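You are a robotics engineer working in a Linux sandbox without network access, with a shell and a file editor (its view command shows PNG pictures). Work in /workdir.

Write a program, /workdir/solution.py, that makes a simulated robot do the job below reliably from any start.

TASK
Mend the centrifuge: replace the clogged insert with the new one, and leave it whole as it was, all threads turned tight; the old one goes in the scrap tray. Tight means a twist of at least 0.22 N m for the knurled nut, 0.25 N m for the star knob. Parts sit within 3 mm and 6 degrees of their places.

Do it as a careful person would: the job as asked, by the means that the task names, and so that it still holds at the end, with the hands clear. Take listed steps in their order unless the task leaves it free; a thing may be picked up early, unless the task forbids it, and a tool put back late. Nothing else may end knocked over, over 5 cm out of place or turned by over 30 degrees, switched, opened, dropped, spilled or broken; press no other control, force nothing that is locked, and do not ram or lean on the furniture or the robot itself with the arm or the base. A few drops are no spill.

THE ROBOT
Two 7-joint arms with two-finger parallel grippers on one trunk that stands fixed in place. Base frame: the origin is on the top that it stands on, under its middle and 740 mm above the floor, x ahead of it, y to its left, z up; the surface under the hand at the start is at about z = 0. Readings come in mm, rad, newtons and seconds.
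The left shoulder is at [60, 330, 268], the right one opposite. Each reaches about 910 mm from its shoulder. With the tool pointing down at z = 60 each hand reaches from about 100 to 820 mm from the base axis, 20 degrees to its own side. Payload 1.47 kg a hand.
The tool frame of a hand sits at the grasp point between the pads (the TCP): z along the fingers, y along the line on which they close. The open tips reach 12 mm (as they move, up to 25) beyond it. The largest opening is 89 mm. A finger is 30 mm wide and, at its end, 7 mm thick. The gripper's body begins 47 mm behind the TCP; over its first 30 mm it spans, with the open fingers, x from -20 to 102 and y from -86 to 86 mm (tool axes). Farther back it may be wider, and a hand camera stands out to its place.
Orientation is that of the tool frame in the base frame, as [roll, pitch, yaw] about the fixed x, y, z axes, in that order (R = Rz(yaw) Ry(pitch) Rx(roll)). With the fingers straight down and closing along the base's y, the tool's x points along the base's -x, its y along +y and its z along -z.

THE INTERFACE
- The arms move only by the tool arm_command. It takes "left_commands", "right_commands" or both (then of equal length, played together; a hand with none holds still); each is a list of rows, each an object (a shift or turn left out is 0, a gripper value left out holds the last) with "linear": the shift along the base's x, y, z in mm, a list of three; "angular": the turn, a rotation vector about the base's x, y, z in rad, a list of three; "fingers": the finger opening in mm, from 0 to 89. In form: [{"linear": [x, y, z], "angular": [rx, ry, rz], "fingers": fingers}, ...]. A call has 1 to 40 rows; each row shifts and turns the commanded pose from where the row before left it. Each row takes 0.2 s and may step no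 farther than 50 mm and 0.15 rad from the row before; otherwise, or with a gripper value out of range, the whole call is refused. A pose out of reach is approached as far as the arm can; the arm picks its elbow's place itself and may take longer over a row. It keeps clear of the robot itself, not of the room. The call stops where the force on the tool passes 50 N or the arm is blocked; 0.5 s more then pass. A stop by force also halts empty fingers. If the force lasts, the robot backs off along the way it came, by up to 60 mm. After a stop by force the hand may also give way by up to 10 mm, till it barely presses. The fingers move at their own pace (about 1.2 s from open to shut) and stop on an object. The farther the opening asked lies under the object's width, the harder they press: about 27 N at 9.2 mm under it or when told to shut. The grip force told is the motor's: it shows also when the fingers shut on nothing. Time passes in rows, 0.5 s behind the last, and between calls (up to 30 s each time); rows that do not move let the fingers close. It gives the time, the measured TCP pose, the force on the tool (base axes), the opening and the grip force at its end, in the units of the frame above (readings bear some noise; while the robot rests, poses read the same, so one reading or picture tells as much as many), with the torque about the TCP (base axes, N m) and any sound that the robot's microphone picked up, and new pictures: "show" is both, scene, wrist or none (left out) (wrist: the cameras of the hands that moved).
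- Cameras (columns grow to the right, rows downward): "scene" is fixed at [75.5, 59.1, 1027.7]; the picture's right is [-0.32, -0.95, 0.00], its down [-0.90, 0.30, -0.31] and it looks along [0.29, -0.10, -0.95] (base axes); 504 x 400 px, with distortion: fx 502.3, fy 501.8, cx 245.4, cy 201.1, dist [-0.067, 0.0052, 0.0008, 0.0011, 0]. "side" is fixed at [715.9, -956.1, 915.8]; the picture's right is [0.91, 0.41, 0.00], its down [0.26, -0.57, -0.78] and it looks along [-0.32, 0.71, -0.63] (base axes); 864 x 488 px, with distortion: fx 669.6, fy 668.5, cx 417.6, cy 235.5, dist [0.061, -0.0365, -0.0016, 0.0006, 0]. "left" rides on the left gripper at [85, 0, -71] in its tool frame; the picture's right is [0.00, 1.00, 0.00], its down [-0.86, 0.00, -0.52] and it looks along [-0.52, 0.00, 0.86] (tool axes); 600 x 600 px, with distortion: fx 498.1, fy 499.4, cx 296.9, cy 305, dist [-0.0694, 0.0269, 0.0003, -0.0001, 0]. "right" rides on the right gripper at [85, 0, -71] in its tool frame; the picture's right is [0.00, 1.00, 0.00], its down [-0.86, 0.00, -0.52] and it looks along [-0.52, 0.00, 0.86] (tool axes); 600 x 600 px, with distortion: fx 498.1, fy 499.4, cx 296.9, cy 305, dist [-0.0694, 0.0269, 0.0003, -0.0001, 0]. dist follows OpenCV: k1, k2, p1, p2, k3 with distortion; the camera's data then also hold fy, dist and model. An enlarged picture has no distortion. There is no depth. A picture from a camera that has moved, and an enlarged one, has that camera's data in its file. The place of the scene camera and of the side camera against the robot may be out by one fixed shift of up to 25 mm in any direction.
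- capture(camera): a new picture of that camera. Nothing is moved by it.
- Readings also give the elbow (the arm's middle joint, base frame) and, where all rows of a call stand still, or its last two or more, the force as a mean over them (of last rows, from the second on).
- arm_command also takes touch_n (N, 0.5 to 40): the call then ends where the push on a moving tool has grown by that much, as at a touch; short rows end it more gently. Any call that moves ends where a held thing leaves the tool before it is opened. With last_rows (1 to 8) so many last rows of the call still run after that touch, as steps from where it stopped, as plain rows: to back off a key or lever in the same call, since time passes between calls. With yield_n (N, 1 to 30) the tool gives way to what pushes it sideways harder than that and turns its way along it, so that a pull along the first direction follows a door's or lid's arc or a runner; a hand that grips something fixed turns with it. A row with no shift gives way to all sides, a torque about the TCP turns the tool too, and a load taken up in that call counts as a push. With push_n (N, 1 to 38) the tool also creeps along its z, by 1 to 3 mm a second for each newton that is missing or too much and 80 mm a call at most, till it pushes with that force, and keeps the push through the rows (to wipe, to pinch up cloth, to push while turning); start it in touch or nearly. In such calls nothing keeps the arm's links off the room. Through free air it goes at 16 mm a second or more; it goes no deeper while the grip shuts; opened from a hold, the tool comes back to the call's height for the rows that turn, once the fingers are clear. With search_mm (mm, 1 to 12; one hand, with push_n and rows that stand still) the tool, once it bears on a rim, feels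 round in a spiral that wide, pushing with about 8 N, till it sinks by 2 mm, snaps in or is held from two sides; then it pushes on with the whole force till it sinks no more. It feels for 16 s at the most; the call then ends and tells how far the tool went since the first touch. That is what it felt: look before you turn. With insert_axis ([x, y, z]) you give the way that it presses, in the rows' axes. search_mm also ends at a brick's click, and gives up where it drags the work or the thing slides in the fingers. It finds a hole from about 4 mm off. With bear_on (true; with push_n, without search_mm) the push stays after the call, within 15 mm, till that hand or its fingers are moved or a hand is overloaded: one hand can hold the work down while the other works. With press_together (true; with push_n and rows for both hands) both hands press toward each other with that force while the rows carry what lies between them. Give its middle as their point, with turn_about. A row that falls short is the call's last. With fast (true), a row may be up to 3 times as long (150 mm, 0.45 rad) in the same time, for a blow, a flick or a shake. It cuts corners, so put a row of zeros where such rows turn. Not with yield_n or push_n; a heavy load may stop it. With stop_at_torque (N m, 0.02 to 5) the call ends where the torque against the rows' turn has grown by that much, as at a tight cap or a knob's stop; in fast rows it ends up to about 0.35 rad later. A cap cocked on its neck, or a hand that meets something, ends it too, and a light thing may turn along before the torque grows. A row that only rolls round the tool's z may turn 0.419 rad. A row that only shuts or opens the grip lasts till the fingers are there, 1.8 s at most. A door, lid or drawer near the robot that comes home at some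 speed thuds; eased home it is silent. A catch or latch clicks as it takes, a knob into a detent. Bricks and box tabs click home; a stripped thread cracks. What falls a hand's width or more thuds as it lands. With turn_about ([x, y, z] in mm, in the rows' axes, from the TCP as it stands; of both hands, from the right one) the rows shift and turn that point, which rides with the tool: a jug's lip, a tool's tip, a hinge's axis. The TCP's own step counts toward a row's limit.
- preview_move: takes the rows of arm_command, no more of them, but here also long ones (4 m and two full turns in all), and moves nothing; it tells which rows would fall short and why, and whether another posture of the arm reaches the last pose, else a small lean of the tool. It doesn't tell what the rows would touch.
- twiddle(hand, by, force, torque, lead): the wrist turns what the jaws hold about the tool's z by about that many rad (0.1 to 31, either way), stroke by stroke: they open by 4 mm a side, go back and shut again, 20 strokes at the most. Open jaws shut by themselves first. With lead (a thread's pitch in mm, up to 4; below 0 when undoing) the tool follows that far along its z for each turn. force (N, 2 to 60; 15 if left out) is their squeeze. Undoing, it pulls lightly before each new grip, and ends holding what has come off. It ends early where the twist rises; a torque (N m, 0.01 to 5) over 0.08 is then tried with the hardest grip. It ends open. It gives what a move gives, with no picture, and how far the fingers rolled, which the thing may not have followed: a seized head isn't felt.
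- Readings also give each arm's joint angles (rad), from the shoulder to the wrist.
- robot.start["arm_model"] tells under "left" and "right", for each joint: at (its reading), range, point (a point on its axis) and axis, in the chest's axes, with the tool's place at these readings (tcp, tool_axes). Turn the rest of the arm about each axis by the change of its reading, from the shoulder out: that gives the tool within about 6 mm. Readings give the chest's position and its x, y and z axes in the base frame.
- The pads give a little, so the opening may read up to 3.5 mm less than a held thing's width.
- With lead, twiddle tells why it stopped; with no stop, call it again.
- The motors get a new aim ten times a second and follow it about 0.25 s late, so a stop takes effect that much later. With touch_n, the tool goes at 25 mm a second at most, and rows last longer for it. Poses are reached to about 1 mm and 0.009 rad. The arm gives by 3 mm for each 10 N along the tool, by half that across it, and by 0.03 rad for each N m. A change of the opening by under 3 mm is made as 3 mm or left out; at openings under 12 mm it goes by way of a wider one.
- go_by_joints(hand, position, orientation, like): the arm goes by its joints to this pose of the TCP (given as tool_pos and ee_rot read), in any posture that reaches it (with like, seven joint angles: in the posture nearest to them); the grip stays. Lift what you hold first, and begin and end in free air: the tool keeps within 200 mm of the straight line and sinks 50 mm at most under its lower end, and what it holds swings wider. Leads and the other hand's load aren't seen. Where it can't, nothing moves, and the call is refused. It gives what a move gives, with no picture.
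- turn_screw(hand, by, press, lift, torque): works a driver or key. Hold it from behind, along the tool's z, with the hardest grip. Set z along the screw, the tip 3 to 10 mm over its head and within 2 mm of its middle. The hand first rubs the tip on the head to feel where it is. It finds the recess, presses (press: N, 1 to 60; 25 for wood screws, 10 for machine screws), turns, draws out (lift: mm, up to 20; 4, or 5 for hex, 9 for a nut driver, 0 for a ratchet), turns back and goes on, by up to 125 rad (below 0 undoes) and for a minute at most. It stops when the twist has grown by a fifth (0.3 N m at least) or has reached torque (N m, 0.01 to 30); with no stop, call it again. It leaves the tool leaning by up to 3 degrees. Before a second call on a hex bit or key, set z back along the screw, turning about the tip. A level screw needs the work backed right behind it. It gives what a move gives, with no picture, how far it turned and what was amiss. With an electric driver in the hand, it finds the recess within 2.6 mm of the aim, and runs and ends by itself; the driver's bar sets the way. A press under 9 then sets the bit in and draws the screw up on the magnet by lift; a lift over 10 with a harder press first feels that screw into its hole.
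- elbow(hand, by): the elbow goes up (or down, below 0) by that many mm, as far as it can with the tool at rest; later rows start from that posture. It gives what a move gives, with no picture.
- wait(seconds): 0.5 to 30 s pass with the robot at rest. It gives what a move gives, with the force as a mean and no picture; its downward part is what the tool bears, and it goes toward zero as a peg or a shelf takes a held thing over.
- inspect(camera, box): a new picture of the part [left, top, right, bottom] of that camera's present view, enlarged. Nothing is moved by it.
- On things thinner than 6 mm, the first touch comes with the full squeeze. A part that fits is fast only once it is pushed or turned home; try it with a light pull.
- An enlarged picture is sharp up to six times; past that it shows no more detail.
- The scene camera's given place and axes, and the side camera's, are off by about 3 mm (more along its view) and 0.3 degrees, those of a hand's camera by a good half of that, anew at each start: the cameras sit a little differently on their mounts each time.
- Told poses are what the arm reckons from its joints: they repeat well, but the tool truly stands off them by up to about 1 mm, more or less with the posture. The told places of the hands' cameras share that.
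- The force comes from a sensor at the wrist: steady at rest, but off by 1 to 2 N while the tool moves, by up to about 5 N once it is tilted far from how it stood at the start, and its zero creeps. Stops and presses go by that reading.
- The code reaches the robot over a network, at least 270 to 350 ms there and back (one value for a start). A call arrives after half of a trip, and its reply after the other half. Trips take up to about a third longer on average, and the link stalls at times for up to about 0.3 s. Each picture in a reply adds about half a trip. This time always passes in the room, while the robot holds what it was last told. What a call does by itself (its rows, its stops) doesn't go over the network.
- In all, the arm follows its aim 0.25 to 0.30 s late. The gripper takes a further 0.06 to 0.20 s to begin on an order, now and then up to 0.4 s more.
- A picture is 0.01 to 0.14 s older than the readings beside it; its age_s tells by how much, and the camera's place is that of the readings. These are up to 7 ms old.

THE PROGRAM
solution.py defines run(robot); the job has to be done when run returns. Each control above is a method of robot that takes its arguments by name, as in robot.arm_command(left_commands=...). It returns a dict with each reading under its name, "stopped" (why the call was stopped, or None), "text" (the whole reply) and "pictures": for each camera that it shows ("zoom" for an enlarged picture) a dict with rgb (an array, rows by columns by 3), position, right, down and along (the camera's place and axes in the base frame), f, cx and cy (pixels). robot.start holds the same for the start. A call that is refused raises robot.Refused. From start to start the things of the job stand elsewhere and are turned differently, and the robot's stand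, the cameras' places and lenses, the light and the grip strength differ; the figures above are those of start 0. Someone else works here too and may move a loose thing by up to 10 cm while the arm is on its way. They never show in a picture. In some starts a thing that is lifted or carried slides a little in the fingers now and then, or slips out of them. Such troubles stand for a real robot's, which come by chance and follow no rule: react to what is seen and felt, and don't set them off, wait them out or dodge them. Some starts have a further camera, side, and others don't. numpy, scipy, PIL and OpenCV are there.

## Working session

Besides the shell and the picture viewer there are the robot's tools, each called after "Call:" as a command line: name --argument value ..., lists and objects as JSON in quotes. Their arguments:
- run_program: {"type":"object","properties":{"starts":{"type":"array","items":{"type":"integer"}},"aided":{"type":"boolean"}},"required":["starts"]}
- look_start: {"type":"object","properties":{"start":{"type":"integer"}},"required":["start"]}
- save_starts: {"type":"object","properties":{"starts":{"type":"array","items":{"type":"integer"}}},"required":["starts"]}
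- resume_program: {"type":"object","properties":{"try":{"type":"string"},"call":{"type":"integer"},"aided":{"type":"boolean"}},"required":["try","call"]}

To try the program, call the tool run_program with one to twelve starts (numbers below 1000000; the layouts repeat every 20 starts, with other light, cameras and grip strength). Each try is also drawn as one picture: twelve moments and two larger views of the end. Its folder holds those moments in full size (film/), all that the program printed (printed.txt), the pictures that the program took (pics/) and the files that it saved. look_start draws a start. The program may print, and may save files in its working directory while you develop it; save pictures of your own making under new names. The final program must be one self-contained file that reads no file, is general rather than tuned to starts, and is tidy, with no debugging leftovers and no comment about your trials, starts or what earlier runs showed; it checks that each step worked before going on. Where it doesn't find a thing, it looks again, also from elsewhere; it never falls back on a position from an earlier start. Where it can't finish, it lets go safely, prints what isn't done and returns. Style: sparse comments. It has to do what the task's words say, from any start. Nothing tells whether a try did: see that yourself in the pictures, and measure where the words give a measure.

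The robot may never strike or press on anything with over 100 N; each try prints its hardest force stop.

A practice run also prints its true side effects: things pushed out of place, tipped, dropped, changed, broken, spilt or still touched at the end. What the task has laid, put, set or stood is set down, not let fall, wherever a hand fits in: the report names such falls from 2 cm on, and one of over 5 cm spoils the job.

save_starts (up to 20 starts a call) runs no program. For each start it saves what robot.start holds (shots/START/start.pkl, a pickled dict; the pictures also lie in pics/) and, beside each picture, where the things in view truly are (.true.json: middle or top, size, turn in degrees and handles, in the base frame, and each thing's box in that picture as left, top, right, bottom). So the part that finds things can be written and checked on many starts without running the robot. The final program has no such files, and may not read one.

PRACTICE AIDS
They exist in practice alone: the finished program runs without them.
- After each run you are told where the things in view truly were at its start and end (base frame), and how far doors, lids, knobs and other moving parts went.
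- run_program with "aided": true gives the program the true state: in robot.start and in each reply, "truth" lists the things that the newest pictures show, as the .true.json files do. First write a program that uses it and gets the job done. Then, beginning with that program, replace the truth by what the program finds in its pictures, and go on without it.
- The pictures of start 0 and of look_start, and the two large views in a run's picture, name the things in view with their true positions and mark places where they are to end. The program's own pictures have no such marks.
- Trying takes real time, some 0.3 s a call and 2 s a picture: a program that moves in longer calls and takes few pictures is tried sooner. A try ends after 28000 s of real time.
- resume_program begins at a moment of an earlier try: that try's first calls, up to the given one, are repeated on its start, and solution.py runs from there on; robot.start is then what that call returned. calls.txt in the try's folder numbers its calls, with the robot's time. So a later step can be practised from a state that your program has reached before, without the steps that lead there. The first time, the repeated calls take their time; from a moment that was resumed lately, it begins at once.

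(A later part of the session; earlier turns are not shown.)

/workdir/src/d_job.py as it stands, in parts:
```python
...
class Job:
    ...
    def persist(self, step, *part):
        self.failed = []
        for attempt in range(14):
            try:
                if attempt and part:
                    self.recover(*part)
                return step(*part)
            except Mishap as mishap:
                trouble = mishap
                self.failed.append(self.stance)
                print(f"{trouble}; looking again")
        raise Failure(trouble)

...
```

```bash
cd /workdir/runs; for r in 0 1 2 3 5 6 7 9 11 13 16 19; do echo == $r; grep -h " DROP [a-z]\|FAILED\|PRINT\|TELL found\|Trace" 025_start$r/log.txt | grep -v "PRINT DROP" | sed 's/; looking again//; s/TELL //; s/PRINT //; s/\.0//g' | cut -c1-130 | awk '{k=$0; sub(/^[0-9]+ #[0-9]+ /,"",k); if(k!=p && k!=pp) print; pp=p; p=k}' | head -34; done
```

```text
== 0
223 #101 DROP outer cover P([426.2, -107.92, 204] y-41 l0 s00)
347 #166 FAILED outer cover the outer cover is lost
365 #170 the fingers met something at the thrust collar
518 #269 found thrust collar est [417, -64, 6] l0 s0.55 true None
638 #330 FAILED thrust collar the outer cover is lost
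654 #333 the fingers met something at the knurled nut
790 #414 FAILED knurled nut the knurled nut is lost
790 #414 The centrifuge is mended.
790 #414 t 789.5
== 1
191 #80 DROP star knob P([513.42, -59.52, 44.9] y176 l0 s00)
215 #94 found star knob est [551, -99, 10] l178 s0.70 true ([551, -99, 11], 180)
244 #107 the star knob has swung in the fingers
275 #119 the star knob is not where it was
302 #133 found star knob est [224, -100, 11] l0 s0.75 true ([223, -100, 11], 0)
334 #148 DROP outer cover P([491.22, -34.49, 45.4] y-46 l0 s00)
371 #170 found outer cover est [750, 1, 48] l89 s0.68 true ([750, 2, 48], 90)
404 #183 the outer cover has swung in the fingers
407 #202 no view of the table can be reached
477 #406 FAILED outer cover no view of the table can be reached
557 #416 DROP thrust collar P([259.44, 75.49, 108.5] y-17 l0 s00)
579 #430 found thrust collar est [264, 76, 6] l0 s0.98 true ([264, 76, 6], 0)
808 #527 DROP clogged insert P([391.14, -256.12, 49.33] y-69 l0 s00)
832 #542 found clogged insert est [399, -257, 31] l0 s0.94 true ([399, -257, 31], 0)
863 #557 DROP new insert P([273.81, 159.84, 180.49] y-20 l0 s00)
885 #571 found new insert est [259, 177, 27] l0 s0.96 true ([259, 177, 27], 0)
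950 #595 The centrifuge is mended.
950 #595 t 949.9
== 2
178 #75 DROP star knob P([401.21, 68.3, 1878] y-158 l1 s00)
206 #90 found star knob est [678, 111, 12] l177 s0.83 true ([676, 109, 11], 180)
216 #94 there is no way to the star knob
237 #107 found star knob est [678, 111, 12] l178 s0.80 true ([676, 109, 11], 180)
268 #124 found star knob est [679, 112, 12] l176 s0.62 true ([676, 109, 11], 180)
298 #141 found star knob est [679, 112, 11] l176 s0.73 true ([676, 109, 11], 180)
469 #210 FAILED star knob the star knob is lost
502 #222 DROP outer cover P([392.25, -224.53, 44.7] y-71 l0 s00)
521 #237 found outer cover est [401, -147, 70] l0 s0.93 true ([398, -149, 71], 0)
551 #252 DROP thrust collar P([373.34, 76.78, 202.6] y-37 l0 s00)
565 #262 found thrust collar est [320, 123, 186] l20 s0.63 true ([320, 100, 141], 0)
584 #273 the thrust collar is not where it was
600 #283 found thrust collar est [320, 123, 185] l16 s0.67 true ([320, 100, 141], 0)
634 #304 found thrust collar est [321, 123, 185] l21 s0.59 true ([320, 100, 141], 0)
666 #323 found thrust collar est [320, 123, 187] l17 s0.62 true ([320, 100, 141], 0)
701 #342 found thrust collar est [320, 124, 186] l15 s0.66 true ([320, 100, 141], 0)
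738 #362 found thrust collar est [320, 123, 186] l18 s0.63 true ([320, 100, 141], 0)
774 #384 found thrust collar est [320, 123, 186] l18 s0.64 true ([320, 100, 141], 0)
808 #402 found thrust collar est [320, 123, 186] l20 s0.63 true ([320, 100, 141], 0)
845 #423 found thrust collar est [320, 123, 187] l20 s0.62 true ([320, 100, 141], 0)
880 #444 found thrust collar est [321, 123, 185] l20 s0.62 true ([320, 100, 141], 0)
915 #465 found thrust collar est [320, 123, 187] l18 s0.63 true ([320, 100, 141], 0)
950 #484 found thrust collar est [320, 123, 185] l17 s0.63 true ([320, 100, 141], 0)
987 #505 found thrust collar est [320, 123, 187] l19 s0.63 true ([320, 100, 141], 0)
1006 #517 FAILED thrust collar the thrust collar is not where it was
1006 #517 The centrifuge is mended.
1006 #517 t 1006
== 3
222 #97 DROP outer cover P([3177, -171.93, 47.4] y-72 l0 s00)
251 #115 found outer cover est [398, -117, 50] l89 s0.87 true ([398, -118, 48], 90)
282 #128 the outer cover has swung in the fingers
330 #148 the outer cover is not where it was
354 #164 found outer cover est [331, -360, 70] l0 s0.92 true ([330, -360, 71], 0)
509 #234 DROP knurled nut P([408.19, -183.91, 44.3] y144 l1 s00)
534 #250 found knurled nut est [398, -184, 6] l0 s0.92 true ([398, -185, 7], 0)
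561 #264 DROP rotor cover P([225.94, 188.31, 202.4] y-28 l0 s00)
588 #283 found rotor cover est [337, 330, 36] l90 s0.70 true ([336, 329, 37], 90)
720 #342 DROP clogged insert P([261.43, -86.76, 68.83] y144 l42 s00)
741 #356 found clogged insert est [272, -51, 27] l0 s0.92 true ([272, -52, 27], 0)
820 #394 DROP new insert P([447.1, -13.51, 255.5] y-131 l0 s00)
851 #414 found new insert est [403, 15, 32] l90 s0.88 true ([402, 15, 32], 90)
860 #418 there is no way to the new insert
888 #435 found new insert est [403, 15, 32] l90 s0.81 true ([402, 15, 32], 90)
925 #456 found new insert est [403, 15, 35] l90 s0.85 true ([402, 15, 32], 90)
958 #477 found new insert est [403, 15, 35] l91 s0.86 true ([402, 15, 32], 90)
992 #498 found new insert est [404, 14, 34] l91 s0.94 true ([402, 15, 32], 90)
1026 #519 found new insert est [404, 15, 34] l91 s0.96 true ([402, 15, 32], 90)
1061 #540 found new insert est [403, 15, 32] l90 s0.91 true ([402, 15, 32], 90)
1095 #561 found new insert est [403, 15, 32] l90 s0.85 true ([402, 15, 32], 90)
1130 #582 found new insert est [403, 15, 33] l90 s0.91 true ([402, 15, 32], 90)
1163 #603 found new insert est [403, 15, 32] l90 s0.83 true ([402, 15, 32], 90)
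1199 #624 found new insert est [404, 15, 34] l91 s0.92 true ([402, 15, 32], 90)
1234 #645 found new insert est [404, 15, 34] l90 s0.93 true ([402, 15, 32], 90)
1270 #666 found new insert est [403, 15, 32] l89 s0.90 true ([402, 15, 32], 90)
1278 #670 FAILED new insert there is no way to the new insert
1278 #670 The centrifuge is mended.
1278 #670 t 1278
== 5
247 #112 DROP thrust collar P([224.84, 49.84, 43.9] y-15 l0 s00)
267 #126 found thrust collar est [250, 57, 13] l91 s0.63 true ([249, 55, 15], 90)
428 #195 DROP knurled nut P([393.6, -153.22, 48.28] y-85 l0 s00)
467 #211 found knurled nut est [394, -148, 6] l0 s0.86 true ([393, -150, 7], 0)
496 #227 DROP rotor cover P([397.9, -392, 162.8] y-41 l0 s00)
556 #261 found rotor cover est [749, -223, 37] l90 s0.64 true ([747, -225, 37], 90)
564 #265 there is no way to the rotor cover
701 #335 found rotor cover est [750, -223, 35] l90 s0.63 true ([747, -225, 37], 90)
772 #372 found rotor cover est [750, -223, 35] l90 s0.61 true ([747, -225, 37], 90)
896 #432 FAILED rotor cover the rotor cover is lost
959 #458 DROP clogged insert P([384.29, -134.99, 689] y-6 l37 s00)
977 #472 found clogged insert est [395, -148, 27] l0 s0.90 true ([393, -150, 40], 0)
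1000 #488 found star knob est [450, -142, 11] l0 s0.75 true ([449, -144, 11], 0)
1013 #495 the clogged insert is not where it was
1033 #509 found clogged insert est [394, -148, 27] l0 s0.88 true ([393, -150, 40], 0)
1076 #535 found clogged insert est [394, -148, 27] l0 s0.87 true ([393, -150, 40], 0)
1117 #559 found clogged insert est [394, -148, 27] l0 s0.88 true ([393, -150, 40], 0)
1200 #609 found clogged insert est [394, -148, 27] l0 s0.87 true ([393, -150, 40], 0)
1240 #633 found clogged insert est [395, -148, 27] l0 s0.87 true ([393, -150, 40], 0)
1282 #658 found clogged insert est [395, -148, 27] l0 s0.89 true ([393, -150, 40], 0)
1324 #683 found clogged insert est [395, -148, 27] l0 s0.88 true ([393, -150, 40], 0)
1369 #709 found clogged insert est [394, -148, 27] l0 s0.87 true ([393, -150, 40], 0)
1416 #736 found clogged insert est [394, -148, 27] l0 s0.86 true ([393, -150, 40], 0)
1459 #761 found clogged insert est [394, -148, 27] l0 s0.88 true ([393, -150, 40], 0)
1502 #786 found clogged insert est [394, -149, 27] l0 s0.87 true ([393, -150, 40], 0)
1524 #797 FAILED clogged insert the clogged insert is not where it was
1554 #809 DROP new insert P([383.28, 210.6, 38.13] y151 l38 s00)
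1573 #823 found new insert est [395, 222, 27] l0 s0.96 true ([394, 220, 27], 0)
1639 #849 The centrifuge is mended.
1639 #849 t 1639.3
== 6
186 #78 DROP star knob P([401.65, -73.62, 45] y22 l0 s00)
363 #152 found star knob est [417, -95, 22] l89 s0.55 true ([417, -96, 21], 90)
427 #182 DROP outer cover P([351.42, 22.92, 203.3] y-40 l0 s00)
570 #257 found outer cover est [336, 97, 72] l176 s0.54 true ([320, 99, 133], 7)
582 #262 there is no way to the outer cover
597 #271 found outer cover est [320, 99, 133] l7 s11 true ([320, 99, 133], 7)
641 #291 the outer cover is not where it was
662 #305 found outer cover est [526, -144, 70] l0 s0.95 true ([525, -144, 71], 0)
854 #385 DROP rotor cover P([357.14, -223.53, 47.1] y-30 l0 s00)
891 #408 found rotor cover est [438, -156, 36] l90 s0.76 true ([437, -155, 37], 90)
900 #412 there is no way to the rotor cover
943 #438 found rotor cover est [438, -155, 36] l90 s0.77 true ([437, -155, 37], 90)
982 #463 found rotor cover est [438, -155, 35] l90 s0.71 true ([437, -155, 37], 90)
1021 #488 found rotor cover est [438, -156, 35] l90 s0.78 true ([437, -155, 37], 90)
1061 #513 found rotor cover est [438, -156, 35] l90 s0.74 true ([437, -155, 37], 90)
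1100 #538 found rotor cover est [438, -156, 36] l91 s0.62 true ([437, -155, 37], 90)
1140 #563 found rotor cover est [438, -156, 35] l90 s0.76 true ([437, -155, 37], 90)
1179 #588 found rotor cover est [438, -156, 36] l91 s0.70 true ([437, -155, 37], 90)
1222 #614 found rotor cover est [438, -156, 36] l91 s0.73 true ([437, -155, 37], 90)
1263 #639 found rotor cover est [438, -156, 35] l90 s0.73 true ([437, -155, 37], 90)
1321 #668 found rotor cover est [438, -155, 35] l90 s0.76 true ([437, -155, 37], 90)
1379 #697 found rotor cover est [438, -155, 36] l90 s0.74 true ([437, -155, 37], 90)
1423 #722 found rotor cover est [438, -156, 35] l90 s0.78 true ([437, -155, 37], 90)
1431 #726 FAILED rotor cover there is no way to the rotor cover
1490 #753 DROP clogged insert P([343.41, 378, 1669] y-34 l0 s00)
1521 #772 found clogged insert est [321, -68, 32] l90 s0.71 true ([321, -68, 32], 90)
1560 #791 the clogged insert is not where it was
1583 #805 found clogged insert est [325, -400, 27] l0 s0.92 true ([325, -400, 27], 0)
1652 #843 DROP new insert P([150.92, 1281, 40.3] y8 l0 s00)
1672 #857 found new insert est [144, 148, 27] l0 s0.97 true ([144, 147, 27], 0)
1761 #900 The centrifuge is mended.
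1761 #900 t 1761.4
== 7
387 #167 DROP knurled nut P([4815, -164.8, 44] y74 l0 s00)
408 #182 found knurled nut est [476, -159, 6] l0 s0.91 true ([475, -159, 7], 0)
437 #196 DROP rotor cover P([433.82, -312.6, 44.9] y-74 l0 s00)
459 #211 found rotor cover est [430, -244, 42] l0 s0.78 true ([429, -243, 48], 10)
477 #219 the rotor cover is not where it was
499 #233 found rotor cover est [425, -281, 42] l0 s0.86 true ([425, -279, 42], 0)
566 #265 DROP separator cone P([547.75, -241.59, 46.52] y-56 l27 s00)
589 #280 found separator cone est [547, -229, 11] l0 s0.85 true ([547, -228, 11], 0)
622 #294 DROP clogged insert P([308.33, -115.85, 166.1] y-36 l0 s00)
678 #322 found clogged insert est [404, -326, 32] l89 s0.62 true ([404, -326, 32], 90)
687 #326 there is no way to the clogged insert
737 #351 found clogged insert est [404, -327, 32] l90 s0.71 true ([404, -326, 32], 90)
796 #380 found clogged insert est [404, -326, 32] l90 s0.70 true ([404, -326, 32], 90)
856 #409 found clogged insert est [404, -326, 32] l89 s0.73 true ([404, -326, 32], 90)
918 #438 found clogged insert est [404, -326, 32] l89 s0.64 true ([404, -326, 32], 90)
972 #467 found clogged insert est [404, -326, 32] l90 s0.77 true ([404, -326, 32], 90)
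1090 #526 found clogged insert est [404, -326, 32] l90 s0.57 true ([404, -326, 32], 90)
1144 #556 found clogged insert est [404, -326, 32] l90 s0.65 true ([404, -326, 32], 90)
1196 #585 found clogged insert est [404, -327, 32] l90 s0.77 true ([404, -326, 32], 90)
1250 #614 found clogged insert est [404, -326, 31] l89 s0.70 true ([404, -326, 32], 90)
1307 #643 found clogged insert est [404, -326, 31] l89 s0.73 true ([404, -326, 32], 90)
1368 #673 found clogged insert est [404, -327, 32] l89 s0.73 true ([404, -326, 32], 90)
1432 #705 found clogged insert est [404, -327, 30] l90 s0.73 true ([404, -326, 32], 90)
1440 #709 FAILED clogged insert there is no way to the clogged insert
1473 #721 DROP new insert P([3188, -50.57, 204.11] y-101 l0 s00)
1514 #745 found new insert est [160, 154, 27] l0 s0.96 true ([160, 154, 27], 0)
1574 #770 The centrifuge is mended.
1574 #770 t 1573.8
== 9
196 #86 DROP star knob P([522.7, -95.42, 43.68] y116 l0 s00)
221 #100 found star knob est [519, -94, 11] l0 s0.77 true ([519, -94, 11], 0)
248 #113 DROP outer cover P([461.83, -110.36, 45.1] y-48 l0 s00)
291 #139 found outer cover est [712, -258, 48] l90 s0.78 true ([712, -258, 48], 90)
323 #152 the outer cover has swung in the fingers
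348 #163 the outer cover slipped out of the fingers
393 #189 found outer cover est [600, -298, 49] l90 s0.82 true ([599, -298, 48], 90)
404 #193 there is no way to the outer cover
450 #218 found outer cover est [599, -298, 49] l90 s0.82 true ([599, -298, 48], 90)
563 #276 found outer cover est [599, -298, 49] l90 s0.83 true ([599, -298, 48], 90)
677 #334 found outer cover est [599, -298, 49] l90 s0.81 true ([599, -298, 48], 90)
730 #363 found outer cover est [600, -298, 49] l90 s0.83 true ([599, -298, 48], 90)
785 #392 found outer cover est [599, -298, 49] l90 s0.83 true ([599, -298, 48], 90)
840 #421 found outer cover est [599, -298, 49] l90 s0.81 true ([599, -298, 48], 90)
896 #450 found outer cover est [600, -298, 49] l90 s0.84 true ([599, -298, 48], 90)
907 #454 FAILED outer cover there is no way to the outer cover
1045 #515 the knurled nut slipped out of the fingers
1064 #525 found knurled nut est [370, 1, 137] l0 s0.62 true ([370, 0, 138], 0)
1097 #542 DROP knurled nut P([272.73, -602, 44.88] y-88 l0 s00)
1122 #559 found knurled nut est [274, -51, 6] l0 s0.92 true ([273, -52, 7], 0)
1238 #607 DROP clogged insert P([384.14, -157.58, 67.35] y102 l45 s00)
1258 #621 found clogged insert est [380, -135, 27] l0 s0.86 true ([379, -136, 27], 0)
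1285 #637 found star knob est [546, -73, 11] l6 s0.77 true ([546, -74, 11], 0)
1392 #686 DROP new insert P([340.76, 141.61, 39.62] y149 l41 s00)
1412 #700 found new insert est [357, 172, 27] l0 s0.96 true ([357, 171, 27], 0)
1478 #725 The centrifuge is mended.
1478 #725 t 1478.1
== 11
192 #84 DROP star knob P([452.8, -1319, 187.1] y-159 l0 s00)
217 #98 found star knob est [452, 149, 11] l0 s0.94 true ([452, 149, 11], 0)
246 #112 DROP outer cover P([477.47, -133.35, 139.5] y-41 l0 s00)
357 #168 FAILED outer cover the outer cover is lost
585 #256 DROP separator cone P([235.93, -118.44, 52.74] y-70 l45 s00)
608 #272 found separator cone est [233, -121, 11] l0 s0.95 true ([232, -121, 11], 0)
650 #287 DROP clogged insert P([337.64, -377.22, 498] y-76 l0 s00)
676 #303 found clogged insert est [316, -341, 43] l30 s0.87 true ([316, -342, 43], 29)
696 #311 the new insert is not where it was
720 #325 found new insert est [348, 193, 27] l0 s0.97 true ([348, 194, 27], 0)
756 #342 DROP new insert P([371.3, -100.54, 205.41] y-55 l0 s00)
888 #412 found new insert est [-39, 147, 27] l0 s0.97 true ([-40, 148, 27], 0)
897 #416 there is no way to the new insert
944 #446 found new insert est [-39, 148, 27] l0 s0.97 true ([-40, 148, 27], 0)
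971 #463 found new insert est [-39, 147, 27] l0 s0.97 true ([-40, 148, 27], 0)
996 #480 found new insert est [-39, 148, 27] l0 s0.96 true ([-40, 148, 27], 0)
1021 #497 found new insert est [-39, 148, 27] l0 s0.97 true ([-40, 148, 27], 0)
1046 #514 found new insert est [-39, 147, 27] l0 s0.97 true ([-40, 148, 27], 0)
1070 #531 found new insert est [-39, 147, 27] l0 s0.96 true ([-40, 148, 27], 0)
1120 #565 found new insert est [-39, 147, 27] l0 s0.97 true ([-40, 148, 27], 0)
1170 #599 found new insert est [-39, 147, 27] l0 s0.96 true ([-40, 148, 27], 0)
1177 #603 FAILED new insert there is no way to the new insert
1177 #603 The centrifuge is mended.
1177 #603 t 1177.2
== 13
191 #78 DROP star knob P([448.13, -224.52, 43.5] y-43 l0 s00)
355 #144 FAILED star knob the star knob is lost
568 #237 DROP rotor cover P([401.59, -112.52, 158.2] y-27 l0 s00)
650 #280 found rotor cover est [397, -664, 37] l91 s0.77 true ([397, -664, 37], 90)
658 #284 there is no way to the rotor cover
741 #323 found rotor cover est [397, -664, 35] l90 s0.80 true ([397, -664, 37], 90)
832 #366 found rotor cover est [397, -664, 36] l91 s0.77 true ([397, -664, 37], 90)
914 #408 found rotor cover est [397, -664, 36] l90 s0.80 true ([397, -664, 37], 90)
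996 #454 found rotor cover est [397, -664, 35] l90 s0.77 true ([397, -664, 37], 90)
1077 #498 found rotor cover est [397, -664, 37] l90 s0.83 true ([397, -664, 37], 90)
1160 #543 found rotor cover est [397, -664, 35] l90 s0.81 true ([397, -664, 37], 90)
1239 #585 found rotor cover est [397, -664, 35] l90 s0.86 true ([397, -664, 37], 90)
1329 #628 found rotor cover est [397, -664, 35] l90 s0.81 true ([397, -664, 37], 90)
1420 #674 found rotor cover est [397, -664, 35] l90 s0.83 true ([397, -664, 37], 90)
1513 #721 found rotor cover est [397, -664, 35] l91 s0.80 true ([397, -664, 37], 90)
1691 #810 found rotor cover est [397, -664, 36] l91 s0.81 true ([397, -664, 37], 90)
1699 #814 FAILED rotor cover there is no way to the rotor cover
1728 #826 DROP separator cone P([425.22, -325.22, 83.71] y-67 l0 s00)
1749 #840 found separator cone est [429, -262, 11] l0 s0.92 true ([428, -262, 11], 0)
1757 #844 there is no way to the separator cone
1855 #902 Traceback (most recent call last):
1855 #902 nd.load])
1855 #902 t 1855.1
== 16
188 #80 DROP star knob P([446.45, -60.36, 43.89] y-4 l0 s00)
213 #94 found star knob est [444, -55, 11] l0 s0.74 true ([444, -56, 11], 0)
278 #126 DROP thrust collar P([264.58, 45.21, 109.6] y-25 l0 s00)
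300 #141 found thrust collar est [294, 72, 6] l0 s0.98 true ([294, 73, 6], 0)
443 #206 the knurled nut slipped out of the fingers
563 #272 FAILED knurled nut the knurled nut is lost
628 #298 DROP separator cone P([407.31, -99.49, 51.6] y127 l30 s00)
651 #314 found separator cone est [419, -76, 23] l26 s0.84 true ([419, -76, 23], 25)
660 #318 there is no way to the separator cone
706 #348 found separator cone est [419, -76, 23] l26 s0.81 true ([419, -76, 23], 25)
733 #365 found separator cone est [419, -76, 23] l26 s0.84 true ([419, -76, 23], 25)
761 #382 found separator cone est [419, -76, 22] l27 s0.83 true ([419, -76, 23], 25)
788 #399 found separator cone est [419, -76, 22] l28 s0.83 true ([419, -76, 23], 25)
815 #416 found separator cone est [419, -76, 22] l26 s0.82 true ([419, -76, 23], 25)
843 #433 found separator cone est [419, -76, 23] l26 s0.84 true ([419, -76, 23], 25)
896 #467 found separator cone est [419, -76, 22] l26 s0.84 true ([419, -76, 23], 25)
924 #484 found separator cone est [419, -76, 22] l28 s0.83 true ([419, -76, 23], 25)
950 #501 found separator cone est [419, -76, 23] l27 s0.82 true ([419, -76, 23], 25)
978 #519 found separator cone est [419, -76, 22] l26 s0.83 true ([419, -76, 23], 25)
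987 #524 FAILED separator cone there is no way to the separator cone
1013 #534 DROP clogged insert P([3891, 66.24, 138.6] y-33 l0 s00)
1074 #572 found clogged insert est [586, -173, 27] l0 s0.68 true ([535, -126, 32], 90)
1174 #633 found rotor cover est [587, -167, 42] l0 s0.78 true ([587, -165, 42], 0)
1174 #633 there is no way to the clogged insert
1238 #671 found clogged insert est [536, -127, 32] l89 s0.72 true ([535, -126, 32], 90)
1262 #687 found separator cone est [367, -120, 14] l179 s0.98 true ([366, -120, 11], 180)
1262 #687 there is no way to the clogged insert
1300 #709 found clogged insert est [536, -127, 31] l90 s0.76 true ([535, -126, 32], 90)
1325 #725 found star knob est [459, -81, 11] l0 s0.76 true ([459, -81, 11], 0)
1325 #725 there is no way to the clogged insert
1365 #747 found clogged insert est [536, -127, 32] l90 s0.76 true ([535, -126, 32], 90)
1410 #772 found clogged insert est [536, -127, 32] l90 s0.74 true ([535, -126, 32], 90)
1455 #797 found clogged insert est [536, -127, 32] l90 s0.73 true ([535, -126, 32], 90)
1501 #823 found clogged insert est [536, -127, 31] l89 s0.74 true ([535, -126, 32], 90)
== 19
216 #92 DROP outer cover P([385.5, -18.61, 46.4] y-45 l0 s00)
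247 #111 found outer cover est [383, -56, 49] l90 s0.84 true ([382, -57, 48], 90)
280 #124 the outer cover has swung in the fingers
303 #134 something is under the outer cover
490 #216 DROP knurled nut P([460.97, -187.62, 43.4] y108 l1 s00)
513 #231 found knurled nut est [457, -183, 6] l0 s0.87 true ([457, -183, 7], 0)
576 #259 DROP separator cone P([204.48, -79, 44.79] y-7 l0 s00)
600 #274 found separator cone est [266, 20, 14] l8 s0.79 true ([265, 20, 15], 7)
673 #307 DROP clogged insert P([308.17, 8.64, 135.31] y-25 l0 s00)
823 #376 FAILED clogged insert the clogged insert is lost
859 #389 DROP new insert P([322.48, 129.12, 214.17] y-112 l14 s00)
1008 #462 FAILED new insert the new insert is lost
1008 #462 The centrifuge is mended.
1008 #462 t 1008.3
```

```bash
cd /workdir/runs; for f in $(ls -d 0*/log.txt | grep -v "^022\|^024\|^025"); do awk -v f=${f%/log.txt} '/^[0-9]+ #[0-9]+   [rl] send/{prev=cur; cur=$0} /slipped out/ && /^[0-9]+ #[0-9]+ ! /{ if($1!=t){t=$1; print f, $0; print "     from", substr(prev,1,95); print "     to  ", substr(cur,1,95); want=1} } want && /< (examine|find_on_spindle|search|find_upright)/{last=$0} want && /> (park|install|scrap|give_up)/{print "     =>", substr(last,1,130); want=0}' $f; done 2>/dev/null | sed 's/ q7.*//' | head -120
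```

```text
013_start0 862 #387 ! pick_up the outer cover slipped out of the fingers
     from 860 #386   r send<fingers<close_on 1 [626.0, -274.9, 153.1]
     to   862 #387   r send<follow<go 4 [625.3, -274.5, 172.2]
     => 870 #393 < find_upright outer cover 0.6 = P([626.69, -275.29, 0.0] y0 l0 s0.95)
013_start4 669 #303 ! put_on the rotor cover slipped out of the fingers
     from 659 #302   r send<follow<go 2 [371.1, 150.5, 303.1]
     to   669 #303   r send<feel<put_on 31 [370.7, 150.7, 149.7]
     => 675 #308 < find_on_spindle rotor cover = P([371.23, 151.29, 37.0] y0 l0 s0.67)
013_start4 703 #324 ! travel the knurled nut slipped out of the fingers
     from 699 #322   r send<follow<go 4 [351.5, -99.0, 47.1]
     to   703 #324   r send<follow<travel 15 [378.5, 87.1, 229.8]
     => 711 #330 < find_upright knurled nut 0.6 = P([377.02, 51.21, 0.0] y0 l0 s0.99)
013_start5 356 #162 ! travel the knurled nut slipped out of the fingers
     from 348 #159   r send<follow<go 5 [371.5, 51.5, 233.9]
     to   356 #162   r send<follow<travel 39 [415.9, -283.7, 91.4]
     => 366 #168 < find_upright knurled nut 0.6 = P([443.56, -263.29, 0.0] y0 l0 s0.88)
016_start32 411 #182 ! take_off the rotor cover slipped out of the fingers
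     from 409 #181   r send<feel<take_off 1 [269.9, -149.6, 151.5]
     to   411 #182   r send<follow<go 9 [269.8, -150.1, 234.1]
     => 416 #187 < find_on_spindle rotor cover = P([269.8, -149.16, 38.01] y0 l0 s0.66)
016_start36 637 #296 ! travel the rotor cover slipped out of the fingers
     from 635 #294   r send<follow<go 4 [526.0, -273.9, 123.3]
     to   637 #296   r send<follow<travel 19 [525.3, -273.7, 244.1]
     => 646 #302 < find_upright rotor cover 0.6 = P([570.5, -297.78, 0.0] y0 l0 s0.87)
016_start39 647 #293 ! travel the knurled nut slipped out of the fingers
     from 644 #291   r send<follow<go 4 [425.3, -274.8, 47.1]
     to   647 #293   r send<follow<travel 23 [435.0, -178.5, 185.4]
     => 654 #299 < find_upright knurled nut 0.6 = P([444.96, -207.07, 0.0] y0 l0 s0.96)
019_start42 188 #78 ! travel the star knob slipped out of the fingers
     from 180 #76   r send<follow<go 2 [321.4, 99.8, 232.6]
     to   188 #78   r send<follow<travel 31 [474.9, 0.0, 72.3]
     => 197 #84 < find_upright star knob 0.6 = P([475.97, 6.35, 0.0] y-22 l0 s0.82)
019_start42 601 #264 ! pick_up the separator cone slipped out of the fingers
     from 599 #263   r send<fingers<close_on 1 [375.3, -80.1, 40.2]
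     to   601 #264   r send<follow<go 4 [375.5, -80.1, 60.2]
     => 614 #271 < find_upright separator cone 0.6 = P([375.28, -73.79, 0.0] y0 l0 s0.91)
019_start44 217 #95 ! take_off the outer cover slipped out of the fingers
     from 214 #94   r send<feel<take_off 1 [370.0, 150.1, 190.6]
     to   217 #95   r send<follow<go 10 [370.0, 151.1, 308.7]
     => 222 #100 < find_on_spindle outer cover = P([367.59, 153.94, 53.33] y0 l0 s0.66)
019_start56 409 #194 ! travel the rotor cover slipped out of the fingers
     from 401 #182   r send<follow<go 9 [368.4, 150.6, 309.8]
     to   409 #194   r send<follow<travel 14 [349.5, -125.3, 261.4]
     => 504 #244 < find_upright rotor cover 0.6 = None
020_start0 233 #106 ! take_off the outer cover slipped out of the fingers
     from 232 #105   r send<fingers<close_on 1 [370.1, -50.0, 181.4]
     to   233 #106   r send<feel<take_off 1 [370.4, -49.3, 193.8]
020_start12 473 #228 ! travel the separator cone slipped out of the fingers
     from 469 #226   r send<follow<go 7 [272.3, -154.5, 246.1]
     to   473 #228   r send<follow<travel 24 [398.3, -227.6, 333.0]
     => 
020_start5 216 #98 ! take_off the outer cover slipped out of the fingers
     from 214 #97   r send<feel<take_off 1 [370.3, 50.3, 189.6]
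     to   216 #98   r send<follow<go 10 [370.8, 50.2, 279.9]
020_start7 232 #105 ! take_off the outer cover slipped out of the fingers
     from 230 #104   r send<feel<take_off 1 [319.4, -50.1, 190.9]
     to   232 #105   r send<follow<go 10 [320.1, -50.1, 270.0]
     => 573 #288 < find_upright rotor cover 0.6 = None
020_start8 231 #104 ! take_off the outer cover slipped out of the fingers
     from 229 #103   r send<feel<take_off 1 [370.1, -100.0, 190.2]
     to   231 #104   r send<follow<go 10 [371.2, -99.7, 271.2]
020_start8 496 #241 ! travel the separator cone slipped out of the fingers
     from 491 #239   r send<follow<go 7 [372.9, -107.5, 245.2]
     to   496 #241   r send<follow<travel 18 [217.0, -101.1, 176.6]
     => 237 #109 < find_on_spindle outer cover = P([370.78, -99.31, 27.11] y0 l0 s0.85)
021_start56 348 #160 ! travel the knurled nut slipped out of the fingers
     from 343 #158   r send<follow<go 4 [369.2, 150.6, 232.6]
     to   348 #160   r send<follow<attempt 35 [377.5, 40.3, 187.1]
     => 368 #175 < examine knurled nut [383.8, 48.9, 6.5] = P([383.62, 48.32, 0.0] y-0 l0 s0.00)
021_start56 514 #244 ! travel the new insert slipped out of the fingers
     from 510 #242   r send<follow<go 4 [299.2, 307.7, 55.5]
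     to   514 #244   r send<follow<attempt 40 [322.3, 268.8, 93.7]
     => 535 #258 < examine new insert [263.6, 260.4, 27.0] = P([263.82, 259.62, 0.0] y0 l0 s0.00)
021_start56 665 #313 ! pick_up the rotor cover slipped out of the fingers
     from 663 #312   r send<fingers<close_on 1 [550.6, -124.0, 103.1]
     to   665 #313   r send<follow<go 4 [550.6, -124.0, 122.4]
     => 684 #327 < examine rotor cover [552.3, -110.2, 42.0] = P([551.77, -111.51, 0.0] y-0 l0 s0.00)
021_start56 1427 #613 ! travel the knurled nut slipped out of the fingers
     from 1425 #611   r send<follow<go 3 [348.7, -100.3, 47.3]
     to   1427 #613   r send<follow<attempt 22 [348.4, -99.6, 183.9]
     => 1445 #627 < examine knurled nut [372.3, -68.0, 6.5] = P([372.68, -69.74, 0.0] y149 l0 s0.00)
023_start60 457 #197 ! travel the separator cone slipped out of the fingers
     from 453 #196   r send<follow<attempt 40 [364.1, -292.6, 103.2]
     to   457 #197   r send<follow<attempt 18 [342.5, -476.7, 85.4]
     => 481 #211 < examine separator cone [346.6, -469.6, 11.0] = P([346.52, -470.0, 0.0] y-89 l0 s0.00)
023_start63 1027 #436 ! travel the star knob slipped out of the fingers
     from 1024 #434   r send<follow<go 4 [499.0, -99.9, 48.0]
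     to   1027 #436   r send<follow<attempt 20 [428.4, -71.9, 162.8]
     => 1052 #451 < examine star knob [447.2, -78.7, 11.0] = P([447.3, -79.14, 0.0] y-15 l0 s0.00)
023_start67 246 #114 ! take_off the thrust collar slipped out of the fingers
     from 244 #113   r send<feel<lift_off 1 [320.3, -50.2, 172.0]
     to   246 #114   r send<follow<go 5 [320.2, -50.2, 231.8]
     => 298 #151 < examine thrust collar [259.3, -469.8, 15.4] = P([259.21, -466.25, 21.67] y-29 l84 s0.57)
023_start70 390 #165 ! travel the knurled nut slipped out of the fingers
     from 383 #163   r send<follow<go 4 [370.9, 150.4, 233.0]
     to   390 #165   r send<follow<attempt 40 [234.7, 107.2, 72.3]
     => 413 #180 < examine knurled nut [240.0, 107.6, 6.5] = P([239.7, 107.27, 0.0] y-0 l0 s0.00)
023_start77 438 #191 ! travel the separator cone slipped out of the fingers
     from 432 #189   r send<follow<go 7 [263.9, 2.8, 244.7]
     to   438 #191   r send<follow<attempt 40 [371.9, -300.2, 102.9]
     => 460 #206 < examine separator cone [478.2, -282.3, 11.0] = P([476.13, -282.46, 23.59] y-180 l178 s0.91)
023_start77 682 #311 ! travel the new insert slipped out of the fingers
     from 674 #309   r send<follow<go 4 [223.7, 155.3, 51.0]
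     to   682 #311   r send<follow<attempt 35 [450.4, -224.5, 76.0]
     => 706 #326 < examine new insert [449.0, -225.6, 27.0] = P([449.1, -225.63, 0.0] y0 l0 s0.00)
```

```bash
cd /workdir/dev; sed -n 1,60p mock.py | cut -c1-170; for a in "3 414 418" "6 408 412" "7 322 326" "9 189 193" "13 280 284" "2 90 94" "5 261 265" "1 170 202"; do set -- $a; echo "== $1"; awk -v a=$2 -v b=$3 '{n=substr($2,2)+0} n>=a && n<=b' ../runs/025_start$1/log.txt | grep -v "fallen\|send<send\|rest<" | cut -c1-190 | awk '{k=$0; sub(/^[0-9]+ #[0-9]+ /,"",k); k=substr(k,1,40); if(k!=p) print; p=k}' | grep -v " ! \| > " | head -14; done
```

```text
import sys; sys.path.insert(0,'/workdir/dev')
from vt import *
import pickle,time
class Mock:
    class Refused(Exception): pass
    def __init__(s,start):
        s.start=start; s.r={k:v for k,v in start.items() if k!='pictures'}; s.trace=[]; s.t=0
    def arm_command(s,left_commands=None,right_commands=None,**o):
        h=s.job.helper if left_commands else s.job.hand; k=h.side; r=s.r=dict(s.r)
        p=np.array(r[k+'_tool_pos']); R=Rotation.from_euler('xyz',r[k+'_ee_rot'])
        for row in left_commands or right_commands:
            d=np.array(row.get('linear',[0,0,0])); assert np.linalg.norm(d)<=50
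            p=p+d; R=Rotation.from_rotvec(row.get('angular',[0,0,0]))*R
            if 'fingers' in row: r[k+'_opening']=row['fingers'] or h.grasp.width
            dt=max(0.2,np.linalg.norm(d)/25 if 'touch_n' in o else 0); s.t+=dt
            if h.load:
                foot=p+R.as_matrix()@h.hold.foot; s.trace.append((s.step,h.load.name,dt,*foot))
        s.t+=1
        r[k+'_tool_pos']=p; r[k+'_ee_rot']=R.as_euler('xyz'); r['stopped']=None
        A=R.as_matrix(); az=np.degrees(np.arctan2(-A[0,1],A[1,1]))
        r[k+'_joint angles']=[0,0,0,0,0,0,h.sign*np.radians(nearest(az-h.neutral(p),0))]
        return r
    def preview_move(s,**k): return {'text':'every row is in reach'}
    def elbow(s,**k): return s.r
class Blind(Job):
    def sight(s,hand,part,reach,free='xy'): return replace(part.pose,foot=part.pose.foot.copy())
    def sight_load(s,hand): pass
    def unscrew(s,part):
        h=s.hand; lo,hi=s.stroke_ends(part); h.roll(hi-h.azimuth); h.close_on(part,part.pose); h.go(h.position+12*UP)
    def start_thread(s,part): return True
    def screw_down(s,part): pass
    def find_tray(s,v): return s.table.tray
    def overlook(s,xy,height=420):
        look,s.hand.look=s.hand.look,lambda:type('V',(),{'without':lambda *a:None})()
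        try: Job.overlook(s,xy,height)
        finally: s.hand.look=look
def layouts():
    out={}
    for run in sorted(glob.glob('/workdir/runs/0[12]?_start*')):
        if os.path.exists(run+'/dump.pkl') and run.split('/')[-1]>='014': out[int(run.split('start')[1])%20]=run
    return out
def make(s,run=None):
    d=pickle.load(open((run or layouts()[s])+'/dump.pkl','rb'))
    r=Mock(pickle.load(open('/workdir/shots/%d/start.pkl'%s,'rb'))); j=r.job=Blind(r); T=j.table; r.step=None
    T.fixed=d['fixed'].astype(float); j.set_axis(upright(d['axis']))
    th={}
    for f in glob.glob('/workdir/shots/%d/pics/*.true.json'%s)+glob.glob('/workdir/shots/%d/*.true.json'%s):
        x=json.load(open(f))
        for t in (x if isinstance(x,list) else x['things']):
            if 'tray' in t['name']: T.tray=upright(at(t.get('centre') or t['top'],0),t['yaw'])
            elif 'centre' in t: th[t['name']]=t
    j.new.pose=upright(at(th['new insert']['centre'],0))
    return r,j
def play(s):
    r,j=make(s); j.stow(j.helper); j.over_spindle(j.stack[0],j.table.axis,55); j.plan(); spots={}
    for verb,step,part in j.steps:
        r.step=verb
        try: step(part)
        except (Mishap,Failure) as e: print(s,'FAIL',verb,part.name,e); break
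        if verb=='take off': spots[part.name]=part.pose.foot
== 3
851 #414 < examine new insert [401.3, 15.3, 31.6] = P([376.62, 22.19, 31.99] y-87 l90 s0.88)
851 #414 TELL found new insert est [403.0, 15.0, 32.0] l90 s0.88 true ([402.0, 15.0, 32.0], 90)
859 #416   r send<follow<_follow2 14 [352.3, -4.7, 419.7] q7 5 F [-0.7, 0.8, 0.4] Tz -0.08 w 88.7 0.1  
859 #416 < travel right -31.0 = True
860 #418 < find_tray = P([167.17, -139.02, 0.0] y75 l0 s0.92)
860 #418 PRINT there is no way to the new insert; looking again
== 6
891 #408 < examine rotor cover [436.8, -155.0, 37.5] = P([416.11, -191.48, 35.75] y-123 l90 s0.76)
891 #408 TELL found rotor cover est [438.0, -156.0, 36.0] l90 s0.76 true ([437.0, -155.0, 37.0], 90)
898 #410   r send<follow<_follow2 10 [382.7, -204.4, 420.0] q7 -8 F [0.1, -0.1, 0.2] Tz 0.02 w 88.7 0.0  
898 #410 < travel right -31.0 = True
900 #412 < find_tray = P([316.56, -233.87, 0.0] y71 l0 s0.96)
900 #412 PRINT there is no way to the rotor cover; looking again
== 7
678 #322 < examine clogged insert [404.8, -326.9, 32.4] = P([430.7, -331.38, 31.99] y168 l89 s0.62)
678 #322 TELL found clogged insert est [404.0, -326.0, 32.0] l89 s0.62 true ([404.0, -326.0, 32.0], 90)
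685 #324   r send<follow<_follow2 10 [395.3, -330.7, 419.8] q7 6 F [1.1, -0.3, -0.2] Tz 0.01 w 88.8 0.1  
685 #324 < travel right -31.0 = True
687 #326 < find_tray = P([189.0, -461.39, 0.0] y58 l0 s0.72)
687 #326 PRINT there is no way to the clogged insert; looking again
== 9
393 #189 < examine outer cover [599.5, -297.5, 47.8] = P([529.07, -300.75, 48.99] y177 l90 s0.82)
393 #189 TELL found outer cover est [600.0, -298.0, 49.0] l90 s0.82 true ([599.0, -298.0, 48.0], 90)
403 #191   r send<follow<_follow2 6 [478.5, -304.2, 420.2] q7 7 F [-0.3, 0.3, -0.1] Tz -0.04 w 88.9 0.0  
403 #191 < travel right -31.0 = True
404 #193 < find_tray = P([314.18, -297.58, 0.0] y66 l0 s0.97)
404 #193 PRINT there is no way to the outer cover; looking again
== 13
650 #280 < examine rotor cover [397.3, -664.1, 37.0] = P([356.72, -651.59, 37.05] y162 l91 s0.77)
650 #280 TELL found rotor cover est [397.0, -664.0, 37.0] l91 s0.77 true ([397.0, -664.0, 37.0], 90)
657 #282   r send<follow<_follow2 10 [332.4, -625.1, 420.3] q7 9 F [-0.1, 0.2, 1.3] Tz -0.02 w 88.8 0.0  
657 #282 < travel right -31.0 = True
658 #284 < find_tray = P([287.79, -416.07, 0.0] y58 l0 s0.98)
658 #284 PRINT there is no way to the rotor cover; looking again
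== 2
206 #90 < examine star knob [674.2, 111.1, 11.0] = P([678.01, 110.76, 22.93] y-174 l177 s0.83)
206 #90 TELL found star knob est [678.0, 111.0, 12.0] l177 s0.83 true ([676.0, 109.0, 11.0], 180)
214 #92   r send<follow<_follow2 12 [540.5, 12.3, 420.7] q7 -1 F [-0.1, -0.9, 0.7] Tz 0.02 w 88.8 0.1  
214 #92 < travel right -31.0 = True
216 #94 < find_tray = None
216 #94 PRINT there is no way to the star knob; looking again
== 5
556 #261 < examine rotor cover [750.6, -224.4, 38.2] = P([782.25, -249.07, 36.5] y156 l90 s0.64)
556 #261 TELL found rotor cover est [749.0, -223.0, 37.0] l90 s0.64 true ([747.0, -225.0, 37.0], 90)
563 #263   r send<follow<_follow2 7 [645.8, -264.3, 420.8] q7 1 F [-0.6, -0.4, 0.5] Tz 0.06 w 88.7 0.0  
563 #263 < travel right -31.0 = True
564 #265 < find_tray = None
564 #265 PRINT there is no way to the rotor cover; looking again
== 1
371 #170 < examine outer cover [748.0, 1.1, 50.1] = P([820.48, 5.33, 46.79] y-177 l89 s0.68)
371 #170 TELL found outer cover est [750.0, 1.0, 48.0] l89 s0.68 true ([750.0, 2.0, 48.0], 90)
378 #172   r send<follow<_follow2 6 [599.4, -92.2, 420.4] q7 0 F [-0.3, -0.1, -0.2] Tz 0.0 w 88.9 0.1  
378 #172 < travel right -31.0 = True
380 #174 < find_tray = P([391.28, -257.94, 0.0] y1 l0 s0.62)
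389 #176   r send<follow<_follow2 29 [668.2, -3.5, 141.9] q7 -111 F [-0.6, 0.1, -0.5] Tz -0.02 w 69.8 0.1  
389 #176 < travel right 45 84.2 70 = True
390 #177   r send<feel<pick_up 1 [668.3, -3.5, 142.1] q7 -111 F [-0.6, 0.1, -0.5] Tz -0.03 w 69.8 0.1  
390 #178    sight COVER P([820.3, 4.73, 48.04] y-140 l90 s0.85) d [-0.17, -0.59, 1.25]
390 #178       truth outer cover err [-0.1, -0.9, 0.2]
392 #179   r send<settle<pick_up 2 [666.7, -3.6, 142.1] q7 -111 F [-0.6, 0.2, -0.6] Tz -0.04 w 69.8 0.1  
396 #180   r send<feel<pick_up 5 [667.0, -3.7, 56.2] q7 -102 F [-0.4, 0.1, -0.3] Tz -0.02 w 69.8 0.1  
399 #181   r send<fingers<close_on 1 [666.8, -3.2, 56.1] q7 -102 F [-0.5, 0.1, -0.3] Tz -0.03 w 41.7 27.4  
404 #182   r send<follow<_follow2 18 [666.4, -2.8, 217.7] q7 -119 F [-0.6, 0.3, -4.1] Tz -0.04 w 41.3 25.2  
```

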